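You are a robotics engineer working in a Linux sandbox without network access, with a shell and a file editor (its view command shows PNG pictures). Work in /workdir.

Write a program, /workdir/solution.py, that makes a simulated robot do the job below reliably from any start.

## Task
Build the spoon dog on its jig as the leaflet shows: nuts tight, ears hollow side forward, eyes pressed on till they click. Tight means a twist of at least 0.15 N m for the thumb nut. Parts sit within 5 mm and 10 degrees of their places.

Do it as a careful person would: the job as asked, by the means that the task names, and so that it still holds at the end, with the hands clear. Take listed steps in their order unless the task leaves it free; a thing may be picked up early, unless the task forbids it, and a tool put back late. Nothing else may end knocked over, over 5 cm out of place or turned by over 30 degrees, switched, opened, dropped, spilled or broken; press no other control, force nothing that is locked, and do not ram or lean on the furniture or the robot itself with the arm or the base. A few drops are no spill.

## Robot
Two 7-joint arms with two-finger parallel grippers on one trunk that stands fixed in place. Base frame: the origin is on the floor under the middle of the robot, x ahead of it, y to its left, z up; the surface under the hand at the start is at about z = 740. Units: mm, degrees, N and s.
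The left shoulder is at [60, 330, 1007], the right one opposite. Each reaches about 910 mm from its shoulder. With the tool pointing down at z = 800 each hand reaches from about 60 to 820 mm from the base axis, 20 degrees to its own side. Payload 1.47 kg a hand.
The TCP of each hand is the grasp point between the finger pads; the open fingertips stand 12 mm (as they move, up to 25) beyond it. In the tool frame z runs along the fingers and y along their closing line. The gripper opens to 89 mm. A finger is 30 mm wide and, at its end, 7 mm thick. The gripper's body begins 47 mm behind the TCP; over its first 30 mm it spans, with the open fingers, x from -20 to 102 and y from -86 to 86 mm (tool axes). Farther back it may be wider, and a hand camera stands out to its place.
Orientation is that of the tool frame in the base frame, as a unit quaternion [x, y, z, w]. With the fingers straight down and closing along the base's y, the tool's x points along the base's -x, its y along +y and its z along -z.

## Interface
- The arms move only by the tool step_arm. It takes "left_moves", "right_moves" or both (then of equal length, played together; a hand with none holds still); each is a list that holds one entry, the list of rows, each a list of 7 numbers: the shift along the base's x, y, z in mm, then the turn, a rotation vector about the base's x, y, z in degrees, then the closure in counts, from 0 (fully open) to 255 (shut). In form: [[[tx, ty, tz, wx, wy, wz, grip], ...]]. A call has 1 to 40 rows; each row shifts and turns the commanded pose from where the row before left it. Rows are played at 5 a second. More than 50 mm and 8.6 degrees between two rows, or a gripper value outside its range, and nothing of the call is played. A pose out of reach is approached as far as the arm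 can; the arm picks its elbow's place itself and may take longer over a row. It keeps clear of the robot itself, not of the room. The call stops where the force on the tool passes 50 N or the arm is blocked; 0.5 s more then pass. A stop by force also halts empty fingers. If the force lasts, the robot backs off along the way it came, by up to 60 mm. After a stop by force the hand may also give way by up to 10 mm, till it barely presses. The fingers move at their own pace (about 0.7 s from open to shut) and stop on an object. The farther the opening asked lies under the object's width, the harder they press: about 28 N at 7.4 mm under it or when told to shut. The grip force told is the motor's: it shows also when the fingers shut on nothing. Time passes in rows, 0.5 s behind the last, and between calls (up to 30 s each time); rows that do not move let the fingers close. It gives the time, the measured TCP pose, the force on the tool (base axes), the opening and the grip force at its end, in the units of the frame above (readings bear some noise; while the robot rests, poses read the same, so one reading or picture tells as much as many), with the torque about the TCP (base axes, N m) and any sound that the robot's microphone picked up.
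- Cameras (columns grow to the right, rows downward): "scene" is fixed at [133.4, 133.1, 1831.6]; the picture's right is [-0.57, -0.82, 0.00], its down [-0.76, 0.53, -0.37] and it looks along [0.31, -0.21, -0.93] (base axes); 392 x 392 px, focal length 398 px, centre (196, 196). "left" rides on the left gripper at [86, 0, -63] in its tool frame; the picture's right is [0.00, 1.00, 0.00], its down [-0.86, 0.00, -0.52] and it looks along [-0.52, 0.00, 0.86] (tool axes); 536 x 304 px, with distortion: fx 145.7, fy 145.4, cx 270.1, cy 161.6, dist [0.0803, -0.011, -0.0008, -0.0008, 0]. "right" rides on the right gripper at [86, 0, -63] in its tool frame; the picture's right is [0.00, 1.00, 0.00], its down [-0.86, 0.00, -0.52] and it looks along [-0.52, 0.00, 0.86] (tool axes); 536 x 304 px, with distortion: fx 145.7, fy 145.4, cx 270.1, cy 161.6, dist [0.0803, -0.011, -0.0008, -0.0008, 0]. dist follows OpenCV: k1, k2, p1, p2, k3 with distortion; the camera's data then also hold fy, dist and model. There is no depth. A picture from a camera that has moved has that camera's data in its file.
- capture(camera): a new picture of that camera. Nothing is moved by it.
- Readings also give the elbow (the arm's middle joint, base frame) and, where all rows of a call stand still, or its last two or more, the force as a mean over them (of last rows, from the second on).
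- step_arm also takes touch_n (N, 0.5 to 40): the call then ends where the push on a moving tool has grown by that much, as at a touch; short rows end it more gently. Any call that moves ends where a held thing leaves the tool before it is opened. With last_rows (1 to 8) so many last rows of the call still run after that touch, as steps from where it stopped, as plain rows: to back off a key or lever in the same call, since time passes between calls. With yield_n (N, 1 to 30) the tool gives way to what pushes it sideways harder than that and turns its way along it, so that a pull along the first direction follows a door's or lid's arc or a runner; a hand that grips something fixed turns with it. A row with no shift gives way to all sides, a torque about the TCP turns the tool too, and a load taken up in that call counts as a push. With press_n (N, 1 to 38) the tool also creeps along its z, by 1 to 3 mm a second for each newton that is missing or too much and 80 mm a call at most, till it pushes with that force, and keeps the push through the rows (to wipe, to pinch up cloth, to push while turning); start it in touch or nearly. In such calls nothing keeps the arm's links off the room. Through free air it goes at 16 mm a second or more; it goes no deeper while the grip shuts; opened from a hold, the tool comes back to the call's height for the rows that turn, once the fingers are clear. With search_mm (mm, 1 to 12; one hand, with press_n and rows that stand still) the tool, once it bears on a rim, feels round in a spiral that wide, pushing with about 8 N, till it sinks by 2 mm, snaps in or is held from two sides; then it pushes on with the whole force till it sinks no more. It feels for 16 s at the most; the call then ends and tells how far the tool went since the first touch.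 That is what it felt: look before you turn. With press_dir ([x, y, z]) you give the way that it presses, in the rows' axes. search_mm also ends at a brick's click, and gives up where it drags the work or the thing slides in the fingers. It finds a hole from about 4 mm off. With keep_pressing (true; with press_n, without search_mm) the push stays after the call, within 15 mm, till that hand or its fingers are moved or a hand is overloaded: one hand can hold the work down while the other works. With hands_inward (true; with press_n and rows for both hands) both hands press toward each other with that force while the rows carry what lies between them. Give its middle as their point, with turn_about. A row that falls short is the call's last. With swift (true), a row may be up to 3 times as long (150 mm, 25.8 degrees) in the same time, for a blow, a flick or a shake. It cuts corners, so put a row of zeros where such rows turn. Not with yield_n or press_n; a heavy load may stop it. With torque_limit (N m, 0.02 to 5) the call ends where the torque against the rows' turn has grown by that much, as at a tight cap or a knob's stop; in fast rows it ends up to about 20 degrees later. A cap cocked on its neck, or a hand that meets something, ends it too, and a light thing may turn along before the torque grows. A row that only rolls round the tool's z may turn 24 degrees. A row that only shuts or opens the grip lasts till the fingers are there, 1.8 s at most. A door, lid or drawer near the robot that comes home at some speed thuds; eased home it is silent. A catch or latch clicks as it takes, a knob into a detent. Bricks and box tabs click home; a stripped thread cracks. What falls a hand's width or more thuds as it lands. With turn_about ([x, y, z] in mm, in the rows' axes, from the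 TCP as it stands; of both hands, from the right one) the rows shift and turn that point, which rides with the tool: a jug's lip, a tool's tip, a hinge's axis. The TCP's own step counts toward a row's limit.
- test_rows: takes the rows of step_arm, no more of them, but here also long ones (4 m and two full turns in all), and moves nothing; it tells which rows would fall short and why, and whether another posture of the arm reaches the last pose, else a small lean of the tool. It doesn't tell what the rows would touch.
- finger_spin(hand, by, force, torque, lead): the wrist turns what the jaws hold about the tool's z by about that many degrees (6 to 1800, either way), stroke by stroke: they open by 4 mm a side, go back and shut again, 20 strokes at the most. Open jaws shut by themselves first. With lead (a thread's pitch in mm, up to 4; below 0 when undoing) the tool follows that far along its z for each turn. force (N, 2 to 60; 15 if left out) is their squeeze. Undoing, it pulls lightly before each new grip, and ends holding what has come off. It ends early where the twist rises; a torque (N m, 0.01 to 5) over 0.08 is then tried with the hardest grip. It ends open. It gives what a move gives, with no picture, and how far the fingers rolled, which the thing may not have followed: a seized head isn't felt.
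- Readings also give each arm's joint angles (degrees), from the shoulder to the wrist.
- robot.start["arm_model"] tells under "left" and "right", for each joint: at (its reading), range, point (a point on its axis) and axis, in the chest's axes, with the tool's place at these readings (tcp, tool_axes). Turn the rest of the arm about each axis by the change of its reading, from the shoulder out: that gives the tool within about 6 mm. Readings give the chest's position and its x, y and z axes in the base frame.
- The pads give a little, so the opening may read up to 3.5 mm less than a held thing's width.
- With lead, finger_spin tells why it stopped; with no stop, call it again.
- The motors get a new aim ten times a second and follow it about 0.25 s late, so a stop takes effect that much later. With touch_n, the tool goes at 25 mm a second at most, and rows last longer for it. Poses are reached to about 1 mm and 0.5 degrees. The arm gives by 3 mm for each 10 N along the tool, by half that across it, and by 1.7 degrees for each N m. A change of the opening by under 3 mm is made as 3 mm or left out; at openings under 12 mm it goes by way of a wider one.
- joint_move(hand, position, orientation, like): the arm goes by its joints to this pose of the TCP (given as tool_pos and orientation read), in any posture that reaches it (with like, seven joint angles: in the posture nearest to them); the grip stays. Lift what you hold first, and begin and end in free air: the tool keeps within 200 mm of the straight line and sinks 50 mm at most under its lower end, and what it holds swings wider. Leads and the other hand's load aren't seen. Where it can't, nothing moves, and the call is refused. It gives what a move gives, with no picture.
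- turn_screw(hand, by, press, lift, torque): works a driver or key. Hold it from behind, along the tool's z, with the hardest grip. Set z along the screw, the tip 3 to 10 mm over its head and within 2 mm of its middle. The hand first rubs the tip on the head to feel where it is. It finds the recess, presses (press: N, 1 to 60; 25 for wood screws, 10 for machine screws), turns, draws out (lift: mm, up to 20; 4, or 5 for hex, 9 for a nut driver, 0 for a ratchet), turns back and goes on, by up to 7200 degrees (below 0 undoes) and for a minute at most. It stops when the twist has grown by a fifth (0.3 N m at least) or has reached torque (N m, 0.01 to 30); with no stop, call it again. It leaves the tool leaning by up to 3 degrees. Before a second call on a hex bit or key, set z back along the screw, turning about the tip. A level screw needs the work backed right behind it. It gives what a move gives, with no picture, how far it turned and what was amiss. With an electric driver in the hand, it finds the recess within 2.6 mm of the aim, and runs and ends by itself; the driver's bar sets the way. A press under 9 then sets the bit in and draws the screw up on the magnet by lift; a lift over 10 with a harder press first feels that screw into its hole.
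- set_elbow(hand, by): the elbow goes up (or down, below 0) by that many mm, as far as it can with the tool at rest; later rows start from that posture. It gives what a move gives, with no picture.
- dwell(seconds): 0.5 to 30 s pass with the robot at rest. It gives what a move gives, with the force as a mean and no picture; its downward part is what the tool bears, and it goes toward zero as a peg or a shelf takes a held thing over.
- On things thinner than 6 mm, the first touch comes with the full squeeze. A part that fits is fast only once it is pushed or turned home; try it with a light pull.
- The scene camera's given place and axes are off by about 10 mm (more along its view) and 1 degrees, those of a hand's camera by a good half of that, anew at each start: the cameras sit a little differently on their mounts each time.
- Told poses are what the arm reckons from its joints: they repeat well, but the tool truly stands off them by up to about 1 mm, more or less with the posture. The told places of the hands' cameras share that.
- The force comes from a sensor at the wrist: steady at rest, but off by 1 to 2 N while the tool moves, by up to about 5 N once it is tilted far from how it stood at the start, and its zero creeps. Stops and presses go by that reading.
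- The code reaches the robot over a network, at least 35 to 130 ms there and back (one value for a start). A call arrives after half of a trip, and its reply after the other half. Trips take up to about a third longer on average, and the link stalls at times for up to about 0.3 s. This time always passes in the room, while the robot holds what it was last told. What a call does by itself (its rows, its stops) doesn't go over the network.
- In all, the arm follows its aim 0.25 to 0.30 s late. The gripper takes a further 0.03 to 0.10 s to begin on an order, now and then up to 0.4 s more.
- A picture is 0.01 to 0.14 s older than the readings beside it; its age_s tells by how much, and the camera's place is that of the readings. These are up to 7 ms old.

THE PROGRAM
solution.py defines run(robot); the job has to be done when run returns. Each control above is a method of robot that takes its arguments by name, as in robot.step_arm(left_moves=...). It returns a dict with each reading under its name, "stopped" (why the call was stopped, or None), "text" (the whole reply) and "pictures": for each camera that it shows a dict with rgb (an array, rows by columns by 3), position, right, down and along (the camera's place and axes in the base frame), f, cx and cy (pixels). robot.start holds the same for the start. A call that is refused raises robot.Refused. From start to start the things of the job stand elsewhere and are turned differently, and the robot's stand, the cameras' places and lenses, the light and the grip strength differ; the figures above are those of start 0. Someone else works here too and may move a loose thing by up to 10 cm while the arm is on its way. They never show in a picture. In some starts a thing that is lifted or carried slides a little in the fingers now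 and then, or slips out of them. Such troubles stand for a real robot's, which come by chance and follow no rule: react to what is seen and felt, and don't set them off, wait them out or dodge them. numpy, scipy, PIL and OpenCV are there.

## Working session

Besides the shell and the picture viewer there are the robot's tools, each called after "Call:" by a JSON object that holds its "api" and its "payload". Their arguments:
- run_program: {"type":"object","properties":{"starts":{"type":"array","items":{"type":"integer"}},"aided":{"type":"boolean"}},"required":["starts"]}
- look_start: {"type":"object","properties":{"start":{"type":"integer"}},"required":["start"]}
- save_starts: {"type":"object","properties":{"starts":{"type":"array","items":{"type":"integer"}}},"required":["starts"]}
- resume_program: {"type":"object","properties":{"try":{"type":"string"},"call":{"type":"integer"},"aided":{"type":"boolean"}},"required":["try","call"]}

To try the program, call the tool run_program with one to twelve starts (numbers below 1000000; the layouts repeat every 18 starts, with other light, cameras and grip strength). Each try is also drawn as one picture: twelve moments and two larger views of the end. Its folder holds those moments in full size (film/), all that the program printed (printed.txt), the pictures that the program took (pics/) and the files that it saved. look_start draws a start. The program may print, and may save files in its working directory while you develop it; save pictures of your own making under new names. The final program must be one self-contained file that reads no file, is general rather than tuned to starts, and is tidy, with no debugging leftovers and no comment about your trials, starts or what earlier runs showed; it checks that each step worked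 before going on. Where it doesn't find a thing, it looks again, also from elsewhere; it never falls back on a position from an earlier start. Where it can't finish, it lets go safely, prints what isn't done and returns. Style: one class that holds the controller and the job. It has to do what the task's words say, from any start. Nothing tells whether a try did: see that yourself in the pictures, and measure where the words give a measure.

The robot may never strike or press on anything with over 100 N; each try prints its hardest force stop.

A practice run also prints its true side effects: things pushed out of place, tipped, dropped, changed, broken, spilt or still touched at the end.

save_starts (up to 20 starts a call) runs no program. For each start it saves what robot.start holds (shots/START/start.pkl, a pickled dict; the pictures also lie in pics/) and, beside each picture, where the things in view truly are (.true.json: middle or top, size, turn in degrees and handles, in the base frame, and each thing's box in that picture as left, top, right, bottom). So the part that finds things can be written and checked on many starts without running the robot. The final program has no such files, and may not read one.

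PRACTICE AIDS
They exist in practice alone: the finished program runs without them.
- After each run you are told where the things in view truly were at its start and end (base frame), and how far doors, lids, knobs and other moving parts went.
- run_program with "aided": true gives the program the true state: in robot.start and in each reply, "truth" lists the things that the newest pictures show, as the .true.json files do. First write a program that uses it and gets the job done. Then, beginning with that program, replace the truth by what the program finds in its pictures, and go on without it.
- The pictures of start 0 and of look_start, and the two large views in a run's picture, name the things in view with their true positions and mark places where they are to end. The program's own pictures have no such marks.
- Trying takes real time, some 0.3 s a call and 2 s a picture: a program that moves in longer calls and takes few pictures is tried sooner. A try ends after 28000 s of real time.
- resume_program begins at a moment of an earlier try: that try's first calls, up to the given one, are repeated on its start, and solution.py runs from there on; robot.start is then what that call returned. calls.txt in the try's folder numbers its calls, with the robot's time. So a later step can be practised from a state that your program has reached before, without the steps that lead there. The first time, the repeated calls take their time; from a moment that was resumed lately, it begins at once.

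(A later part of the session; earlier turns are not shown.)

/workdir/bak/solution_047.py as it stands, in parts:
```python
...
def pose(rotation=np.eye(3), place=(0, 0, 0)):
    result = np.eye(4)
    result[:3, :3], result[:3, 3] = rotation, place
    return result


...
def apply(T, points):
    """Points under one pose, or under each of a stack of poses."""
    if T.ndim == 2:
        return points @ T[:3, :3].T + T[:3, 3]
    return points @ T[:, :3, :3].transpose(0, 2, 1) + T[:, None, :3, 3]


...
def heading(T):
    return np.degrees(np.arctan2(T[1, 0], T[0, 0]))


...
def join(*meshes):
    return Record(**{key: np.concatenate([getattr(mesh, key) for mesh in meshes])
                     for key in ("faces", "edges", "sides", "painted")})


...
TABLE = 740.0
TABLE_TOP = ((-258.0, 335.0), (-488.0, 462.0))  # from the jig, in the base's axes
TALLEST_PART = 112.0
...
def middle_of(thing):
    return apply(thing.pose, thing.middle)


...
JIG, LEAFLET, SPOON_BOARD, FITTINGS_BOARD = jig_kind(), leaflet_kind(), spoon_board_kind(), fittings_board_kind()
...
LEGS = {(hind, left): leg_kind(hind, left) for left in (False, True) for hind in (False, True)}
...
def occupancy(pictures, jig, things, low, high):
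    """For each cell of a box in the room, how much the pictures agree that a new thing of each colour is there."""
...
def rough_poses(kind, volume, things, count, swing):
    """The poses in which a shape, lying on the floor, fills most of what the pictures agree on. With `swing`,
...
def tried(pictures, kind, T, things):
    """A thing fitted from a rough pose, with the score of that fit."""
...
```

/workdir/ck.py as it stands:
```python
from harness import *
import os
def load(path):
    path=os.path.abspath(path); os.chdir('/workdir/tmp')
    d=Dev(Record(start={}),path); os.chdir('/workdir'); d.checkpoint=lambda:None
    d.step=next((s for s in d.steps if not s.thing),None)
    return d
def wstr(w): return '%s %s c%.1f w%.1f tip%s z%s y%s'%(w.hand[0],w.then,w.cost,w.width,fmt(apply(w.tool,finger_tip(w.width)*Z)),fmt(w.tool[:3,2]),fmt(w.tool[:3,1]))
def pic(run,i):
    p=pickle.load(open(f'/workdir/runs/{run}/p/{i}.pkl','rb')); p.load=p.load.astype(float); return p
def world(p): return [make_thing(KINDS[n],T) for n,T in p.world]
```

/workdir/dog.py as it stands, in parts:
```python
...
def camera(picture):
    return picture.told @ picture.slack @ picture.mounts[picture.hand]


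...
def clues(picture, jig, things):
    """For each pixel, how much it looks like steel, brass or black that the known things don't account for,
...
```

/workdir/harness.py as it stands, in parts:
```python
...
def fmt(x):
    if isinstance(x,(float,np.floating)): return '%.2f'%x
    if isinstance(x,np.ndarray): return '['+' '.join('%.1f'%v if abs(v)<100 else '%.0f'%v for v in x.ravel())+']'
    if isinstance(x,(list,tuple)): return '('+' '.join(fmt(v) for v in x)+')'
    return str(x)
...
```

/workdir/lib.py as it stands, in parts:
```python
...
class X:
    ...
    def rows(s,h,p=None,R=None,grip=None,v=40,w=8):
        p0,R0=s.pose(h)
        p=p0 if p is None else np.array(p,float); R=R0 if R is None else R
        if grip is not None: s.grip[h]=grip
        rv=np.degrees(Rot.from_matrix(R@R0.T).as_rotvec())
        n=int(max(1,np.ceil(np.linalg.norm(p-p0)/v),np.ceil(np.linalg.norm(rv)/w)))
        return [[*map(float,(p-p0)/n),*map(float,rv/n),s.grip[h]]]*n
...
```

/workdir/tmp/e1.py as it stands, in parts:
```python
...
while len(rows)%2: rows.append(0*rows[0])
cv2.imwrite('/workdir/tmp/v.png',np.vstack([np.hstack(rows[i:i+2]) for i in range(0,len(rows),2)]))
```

```bash
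cd /workdir && export OPENBLAS_NUM_THREADS=1 OMP_NUM_THREADS=1 && cat > tmp/s1.py <<'EOF'
from ck import *
import sys
run=sys.argv[1]; d=load('runs/%s/%s.pkl'%(run,sys.argv[2])); rows=[]
things=[t for t in d.things if t.slab or t.kind is LEAFLET or t.racked]
for i in map(int,sys.argv[3:]):
    p=pic(run,i); m=clues(p,d.jig,things)
    im=np.clip(255*(p.rgb/255.)**.7,0,255).astype(np.uint8)[...,::-1].copy()
    cv2.putText(im,str(i),(5,14),0,.5,(0,255,255))
    rows.append(np.hstack([im,np.uint8(np.dstack([m[...,3]*90,m[...,0]*255,m[...,1]*255]))]))
    print(i,p.hand,fmt(camera(p)[:3,3]),p.rgb.mean(),p.rgb.dtype)
cv2.imwrite('tmp/v.png',np.vstack(rows))
EOF
ls runs/051_start128 | grep "^c[0-9]" | sort -V | head -3; ./py tmp/s1.py 051_start128 c186 21 22 23 24
```

```text
c186.pkl
c237.pkl
c252.pkl
21 right [558 -100 990] 57.104356916077506 uint8
22 right [722 -178 989] 67.2529744370254 uint8
23 right [724 -311 989] 56.102260081173085 uint8
24 right [577 -290 990] 49.74336581893166 uint8
```

View /workdir/tmp/v.png

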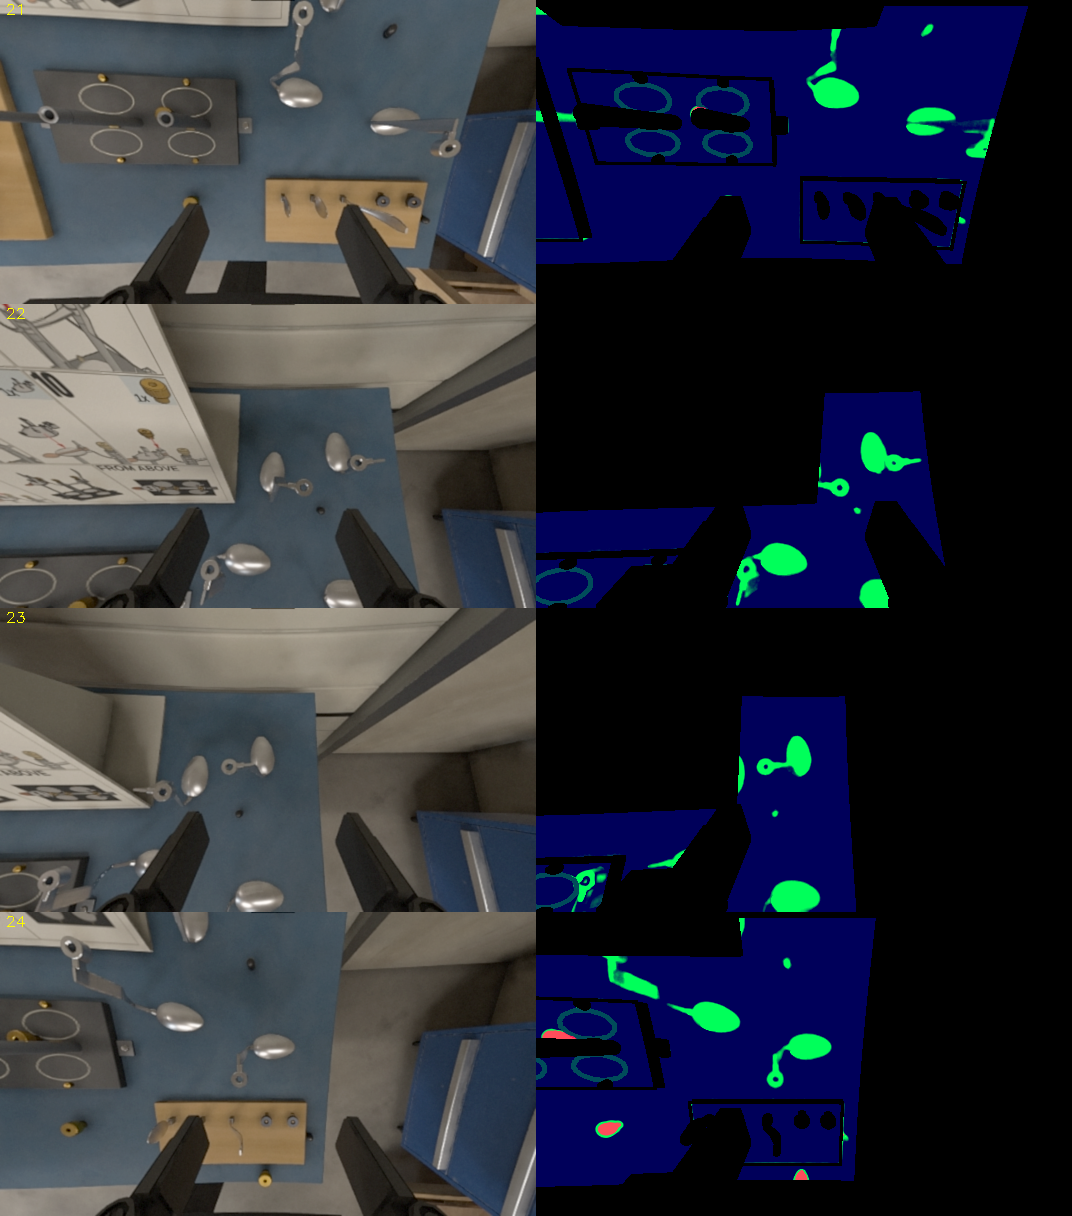

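```bash
cd /workdir && export OPENBLAS_NUM_THREADS=1 OMP_NUM_THREADS=1 && sed -n 443,447p bak/solution_047.py; sed -n 919,984p bak/solution_047.py; sed -n 1272,1276p bak/solution_047.py; sed -n 1962,1998p bak/solution_047.py; cat > tmp/s3.py <<'EOF'
from ck import *
import glob,sys
out=[]
for run in sorted(sum([glob.glob(f'runs/{r}_start*') for r in sys.argv[1:]],[])):
    r=run[5:]; tr=None
    for i in range(0,30):
        try: p=pic(r,i)
        except Exception: continue
        for x in p.truth or []:
            if 'leaflet' in x['name']: tr=x
    if not os.path.exists(f'{run}/p/20.pkl'): continue
    w=world(pic(r,20)); lf=[t for t in w if t.kind is LEAFLET][0]
    rel=lf.pose[:3,3]-w[0].pose[:3,3]
    out.append('%s:%d,%d,%d'%(r.split('start')[1],rel[0],rel[1],round(heading(lf.pose))))
print(' '.join(out))
EOF
./py tmp/s3.py 033 035 040 044 047 049 051
```

```text
def leaflet_kind():
    side = np.array([[-2, 0, 0], [158, 0, 256], [200, 0, 0]])
    return make_kind("leaflet", loft([side - 211 * Y, side + 211 * Y]), 9.0)


def colours(picture):
    """Each pixel's blue against its red, its green against both, and its brightness, as logarithms."""
    red, green, blue = np.log(cv2.GaussianBlur(picture.rgb.astype(np.float32), (0, 0), 0.6) + 6).transpose(2, 0, 1)
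    return np.dstack([blue - red, green - (red + blue) / 2, (red + green + blue) / 3])


def best_slab(image, extent, headings, border=15.0):
    """Where, and how well, a rectangle covers the high parts of a map of the ground and little else."""
    (x0, x1), (y0, y1) = extent
    half = int((np.abs(extent).max() * 1.45 + border) / CELL)
    around = np.dstack([*np.mgrid[-half:half + 1, -half:half + 1] * CELL, np.zeros((2 * half + 1,) * 2)])
    best = (-np.inf, None)
    for degrees in headings:
        x, y, _ = apply(turn(Z, -degrees), around).transpose(2, 0, 1)
        out = np.max([x0 - x, x - x1, y0 - y, y - y1], 0)
        inner, outer = out < 0, (out >= 0) & (out < border)
        match = cv2.filter2D(image, -1, np.float32(inner / inner.sum() - 0.5 * outer / outer.sum()),
                             borderType=cv2.BORDER_CONSTANT)
        at = np.unravel_index(match.argmax(), match.shape)
        if match[at] > best[0]:
            best = (float(match[at]), shift(*GROUND[at], 0) @ turn(Z, degrees))
    return best


def table_colour(picture):
    """The usual colour of the blue table top in a picture."""
    colour = colours(picture)[::2, ::2].reshape(-1, 3)
    return np.median(colour[colour[:, 0] > 0.6 * np.percentile(colour[:, 0], 92)], 0)


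def find_jig(pictures):
    """The pose of the dark plate on the blue table, or None."""
    maps = []
    for picture in pictures:
        colour, table = colours(picture), table_colour(picture)
        blue = (colour[..., 0] / table[0]).clip(0, 1)
        dark = (np.abs(colour[..., 0]) < 0.4 * table[0]) & (colour[..., 2] < table[2] + 0.15)
        maps.append(np.float32(dark - 2 * (blue > 0.6)))
    match, T = best_slab(blend(pictures, maps, ground_at(TABLE + 12)), PLATE, range(-96, -83, 3))
    return shift(0, 0, TABLE + 12) @ T if match > 0.7 else None


def find_leaflet(pictures, jig):
    """The pose of the white sheet that leans behind the jig."""
    white = []
    for picture in pictures:
        colour, table = colours(picture), table_colour(picture)
        white.append(np.float32((np.abs(colour[..., 0]) < 0.4 * table[0]) & (colour[..., 2] > table[2] + 0.2)))
    start = shift(jig.pose[0, 3] + 120, jig.pose[1, 3] - 13, TABLE)
    across = np.linspace(-205, 205, 21)
    lean = turn(Y, 32)
    inner = apply(lean, np.array([[0, y, z] for y in across for z in (4, 10, 16, 40)]
                                 + [[0, y, z] for y in (-205, -200, 200, 205) for z in range(20, 160, 14)]))
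    outer = np.array([[x, y, 0] for y in across for x in (-5, -12)])
    outer = np.vstack([outer, apply(lean, np.array([[0, y, z] for y in (-216, 216) for z in range(20, 160, 10)]))])

    def poses(guesses):
        return np.array([start @ shift(x, y, 0) @ turn(Z, degrees) for x, y, degrees in guesses])

    def merit(guesses):
        T = poses(guesses)
        return blend(pictures, white, apply(T, inner)).mean(1) - blend(pictures, white, apply(T, outer)).mean(1)

    return poses([climb(merit, np.array([30.0, 45.0, 5.0]), 500, 5)])[0]


def overlaps(thing, others):
    """Whether much of a thing lies where others do."""
    taken = cKDTree(np.concatenate([apply(each.pose, each.points) for each in others]))
    return (taken.query(apply(thing.pose, thing.points), distance_upper_bound=3)[0] < 3).mean() > 0.25

    def find_the_jig(self):
        """Finds the jig and the leaflet from high above, and the cameras' rough places on the hands."""
        pictures = []
        for spots in ([(370, 40, -10), (440, 170, 10), (380, 320, 35)], [(520, 150, 60), (300, 100, 0)]):
            for hand, side in zip(HANDS, (1, -1)):
                self.park(other(hand))
                for x, y, yaw in spots:
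                    self.travel(hand, facing((x, side * y + 50, 1070), side * yaw))
                    pictures.append(self.picture(hand))
                self.mounts[hand] = mount_by_fingers([picture for picture in pictures if picture.hand == hand])
            found = find_jig(pictures)
            if found is not None:
                self.jig = make_thing(JIG, found)
                self.things += [self.jig, make_thing(LEAFLET, find_leaflet(pictures, self.jig))]
                return pictures
        raise Trouble("the jig isn't to be seen")

    def calibrate_cameras(self, pictures):
        """Looks at the jig from several sides with each hand and fits the cameras' poses."""
        for hand, side in zip(HANDS[::-1], (-1, 1)):
            self.park(other(hand))
            for wish, yaw, gap in (((-0.5, 0.6, 1), 50, OPEN), ((-0.7, -0.5, 1), 110, 50), ((0.1, -0.1, 1), 190, 20),
                                   ((0, 0.5, 1), 270, OPEN)):
                self.shape_hand(hand, gap)
                dislike = from_side(np.multiply(wish, [1, side, 1]), side * yaw)
                pictures.append(self.look_at(hand, middle_of(self.jig) - 40 * Z, 235, dislike, 25.0))
        poses = []
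        for hand in HANDS:
            own = [picture for picture in pictures if picture.hand == hand]
            jig = make_thing(JIG, self.jig.pose)
            fit(own[-4:], jig, np.array([6, 6, 4, 0.3, 0.3, 1.5]))
            score = calibrate(own, jig, np.array([4, 4, 1.5, 0.1, 0.1, 1]))
            if score < 0.2:
                raise Trouble(f"the {hand} camera's pictures don't fit the jig")
            poses.append(jig.pose)
        self.jig.pose = poses[0] @ twist(untwist(inv(poses[0]) @ poses[1]) / 2)

36:129,-13,0 37:128,-16,0 38:130,-13,0 40:112,-30,1 41:123,-22,-1 42:116,-16,1 43:114,10,1 44:111,22,2 45:118,39,1 46:128,-11,1 48:134,-10,0 49:109,15,-5 50:126,-13,0 51:127,-12,0 52:131,-11,0 53:127,-14,1 54:127,-12,1 55:132,-8,0 56:127,-10,0 57:123,-15,1 58:112,-32,1 59:123,-25,-1 60:125,-11,0 61:111,7,1 62:108,24,1 63:120,23,2 64:123,-13,1 65:117,50,-1 66:130,-13,1 67:114,14,-4 68:128,-8,0 69:130,-15,0 70:131,-9,1 71:130,-15,0 72:133,-11,0 73:133,-14,-1 74:125,-76,0 75:124,-13,1 76:116,-32,2 77:121,-30,0 78:123,-14,0 79:107,10,1 80:109,21,2 81:118,28,1 82:120,-15,0 83:121,56,-1 84:125,-14,1 85:109,15,-4 86:131,-13,1 87:121,-12,-1 88:125,-15,-1 89:132,-12,0 90:130,-14,1 91:131,-14,1 92:127,-11,1 93:123,-11,1 94:119,-30,1 95:120,-27,0 96:120,-9,-1 97:110,5,0 110:128,-15,0 111:129,-11,1 112:121,-31,1 113:116,-26,-1 114:119,-7,-1 115:114,16,0 116:103,23,3 117:121,26,2 118:121,-7,0 119:114,52,-1 120:131,-14,0 121:109,16,-4 122:125,-15,-1 123:126,-10,0 124:127,-10,1 125:132,-11,0 126:131,-11,0 127:130,-11,0 128:131,-82,1 129:130,-13,1 130:119,-29,1 131:120,-26,-1 132:124,-10,0 133:121,18,1
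```

```bash
cd /workdir && export OPENBLAS_NUM_THREADS=1 OMP_NUM_THREADS=1 && sed -n 1176,1241p bak/solution_047.py; cat > tmp/s4.py <<'EOF'
from ck import *
import sys
run='051_start128'; d=load('runs/%s/c186.pkl'%run)
pics=[pic(run,i) for i in range(6,26)]
things=[t for t in d.things if t.slab or t.kind is LEAFLET or t.racked]
print([(t.name,fmt(middle_of(t))) for t in things])
corner=d.jig.pose[:3,3]*[1,1,0]+TABLE*Z
low,high=corner[:2]+np.transpose(TABLE_TOP)+[(-8,-8),(0,8)]
vol=occupancy(pics,d.jig,things,np.append(low,TABLE-2),np.append(high,TABLE+TALLEST_PART+4))
im=np.uint8(vol.share[0].max(2)*255)[::-1,::-1]; side=np.uint8(vol.share[0].max(0)*255).T[::-1,::-1]
cv2.imwrite('tmp/v.png',cv2.resize(np.vstack([im,side]),None,fx=2.5,fy=2.5))
for k in LEGS.values():
    g=rough_poses(k,vol,things,6,False)
    print(k.name,[(fmt(apply(T,k.middle)),round(heading(T)),round(tried(pics,k,T,things).score,2)) for T in g])
EOF
./py tmp/s4.py
```

```text
def closer_pose(kind, volume, things, T, spread):
    """How well a shape fills the volume in the best pose near that one, and that pose."""
    middle = apply(T, kind.middle)

    def poses(guesses):
        result = np.tile(np.eye(4), (len(guesses), 1, 1))
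        result[:, :3, :3] = Rotation.from_rotvec(guesses[:, 3:], degrees=True).as_matrix()
        result[:, :3, 3] = middle + guesses[:, :3]
        return result @ shift(-middle) @ T

    def merit(guesses):
        points = apply(poses(guesses), spread)
        height = (points[..., 2] - floor_under(points, things)).min(1)
        return filled(volume, kind.colour, points).mean(1) - 0.02 * np.maximum(np.abs(height - 0.5) - 2, 0)

    best = climb(merit, np.array([3, 3, 4, 5, 5, 5]), 120, 5)[None]
    return merit(best)[0], poses(best)[0]


def set_down(thing, things):
    """Raises or lowers a thing onto the floor."""
    points = apply(thing.pose, thing.points)
    under = points[norm((points - points.mean(0))[:, :2]) < 30]
    lowest = points[points[:, 2] < points[:, 2].min() + 1]
    thing.pose[2, 3] += np.median(floor_under(lowest if len(lowest) > 8 else under, things)) - points[:, 2].min()


def stands(thing):
    """Whether a thing is upright or upside down on a broad base, and so level."""
    return abs(thing.pose[2, 2]) > 0.99 and thing.kind in STEADY


def levelled(T, point):
    """A nearly upright or upside-down pose, made exactly so about one of its points."""
    up, middle = T[:3, 2] * np.sign(T[2, 2]), apply(T, point)
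    return shift(middle) @ turn(np.cross(up, Z), angle(up, Z)) @ shift(-middle) @ T


def afloat(thing, things):
    """How far a thing would have to sink before it rests on something, or reaches into the floor."""
    points = apply(thing.pose, thing.points)
    others = np.concatenate([apply(each.pose, each.points) for each in things if each is not thing])
    slopes = np.array(list(itertools.product((-0.16, -0.08, 0, 0.08, 0.16), repeat=2)))
    heights = points[:, 2] - floor_under(points, things) + slopes @ (points - points.mean(0))[:, :2].T
    above = min(heights.min(1).max(), 3 * cKDTree(others).query(points, distance_upper_bound=12)[0].min() - 2)
    return max(above, (floor_under(points, things, 2.0) - points[:, 2]).max())


def tried(pictures, kind, T, things):
    """A thing fitted from a rough pose, with the score of that fit."""
    thing = make_thing(kind, T)
    doubt = np.array([2, 2, 2, 4, 4, 3])
    if stands(thing):
        thing.pose = levelled(T, kind.middle)
        set_down(thing, things)
        doubt = np.array([2.5, 2.5, 0.7, 0.3, 0.3, 3])
    elif len(kind.likes) > 1:
        doubt = np.array([2, 2, 1, 6, 6, 10])
    thing.score = fit(nearest_pictures(pictures, thing, 5), thing, doubt, things)
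    thing.score -= 0.04 * np.clip(afloat(thing, things) - 2, 0, 6)
    points = apply(thing.pose, thing.points)
    height = (points[:, 2] - floor_under(points, things, 2.0)).min()
    thing.pose[2, 3] -= height * (height < 2)
    return thing


[('jig', '[570 89.7 805]'), ('leaflet', '[800 22.1 868]'), ('spoon board', '[513 416 767]'), ('fittings board', '[420 -220 750]'), ('tongue', '[513 399 767]'), ('skull', '[418 388 778]'), ('tail', '[450 -236 792]'), ('ear', '[450 -175 780]'), ('ear', '[450 -125 780]'), ('spacer', '[450 -280 759]'), ('spacer', '[450 -325 758]')]
right front leg [('[764 269 775]', 94, np.float64(-0.03)), ('[756 275 796]', -159, np.float64(0.14)), ('[759 265 764]', 83, np.float64(0.01)), ('[773 274 774]', 90, np.float64(-0.01)), ('[728 271 797]', -22, np.float64(-0.02)), ('[729 267 796]', -121, np.float64(0.19))]
right hind leg [('[718 265 797]', -41, np.float64(0.0)), ('[738 270 794]', 2, np.float64(0.12)), ('[731 266 796]', 50, np.float64(0.04)), ('[761 273 795]', -144, np.float64(0.14)), ('[750 263 764]', 131, np.float64(-0.08)), ('[722 261 797]', 64, np.float64(0.01))]
left front leg [('[741 264 797]', -150, np.float64(0.22)), ('[750 267 796]', -158, np.float64(0.22)), ('[760 267 797]', -179, np.float64(0.21)), ('[761 265 797]', 140, np.float64(0.06)), ('[742 302 797]', 24, np.float64(0.13)), ('[737 274 797]', -106, np.float64(0.24))]
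left hind leg [('[737 262 798]', -148, np.float64(0.21)), ('[739 263 796]', 167, np.float64(0.2)), ('[752 270 796]', 146, np.float64(0.21)), ('[731 271 796]', -114, np.float64(0.23)), ('[737 270 797]', 56, np.float64(0.19)), ('[736 266 796]', 15, np.float64(0.2))]
```

View /workdir/tmp/v.png

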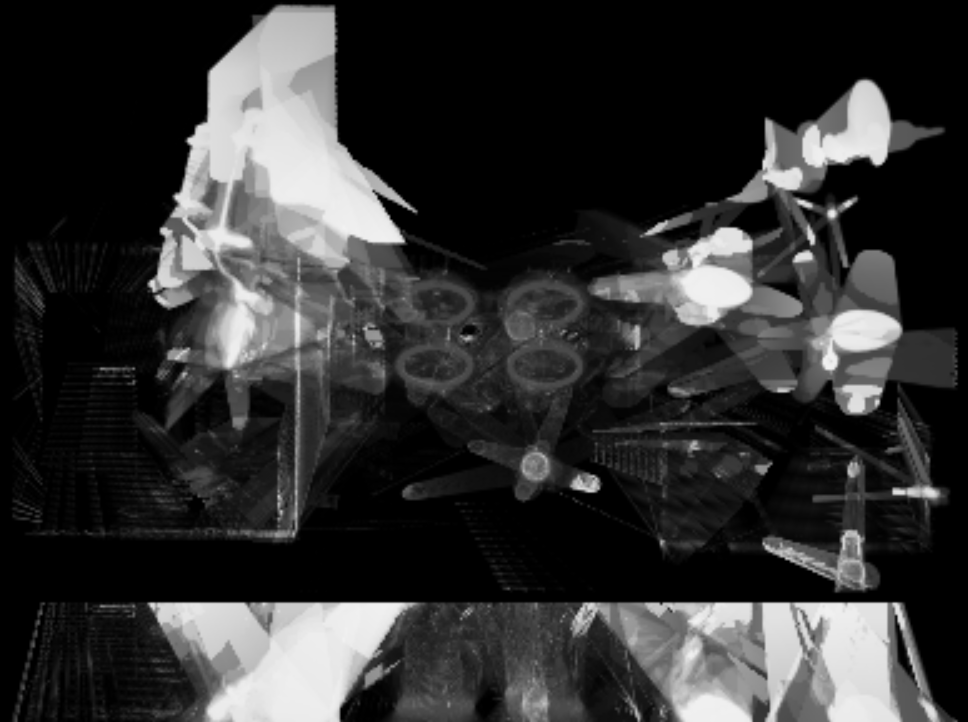

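```bash
cd /workdir && ls && wc -l src/*.py
```

```text
__pycache__
bak
build.py
cj
ck.py
cl
dev.py
dog.py
ed.py
final.py
harness.py
kin.py
lg
lib.py
mock.py
pics
py
rs
runs
shots
solution.py
src
start0
stat.py
tmp
    81 src/a_head.py
   103 src/b_mesh.py
   179 src/c_hand.py
   215 src/d_models.py
   301 src/e_fit.py
   458 src/f_find.py
   179 src/g_grasp.py
   619 src/h_robot.py
   281 src/i_plan.py
   633 src/j_job.py
  3049 total
```

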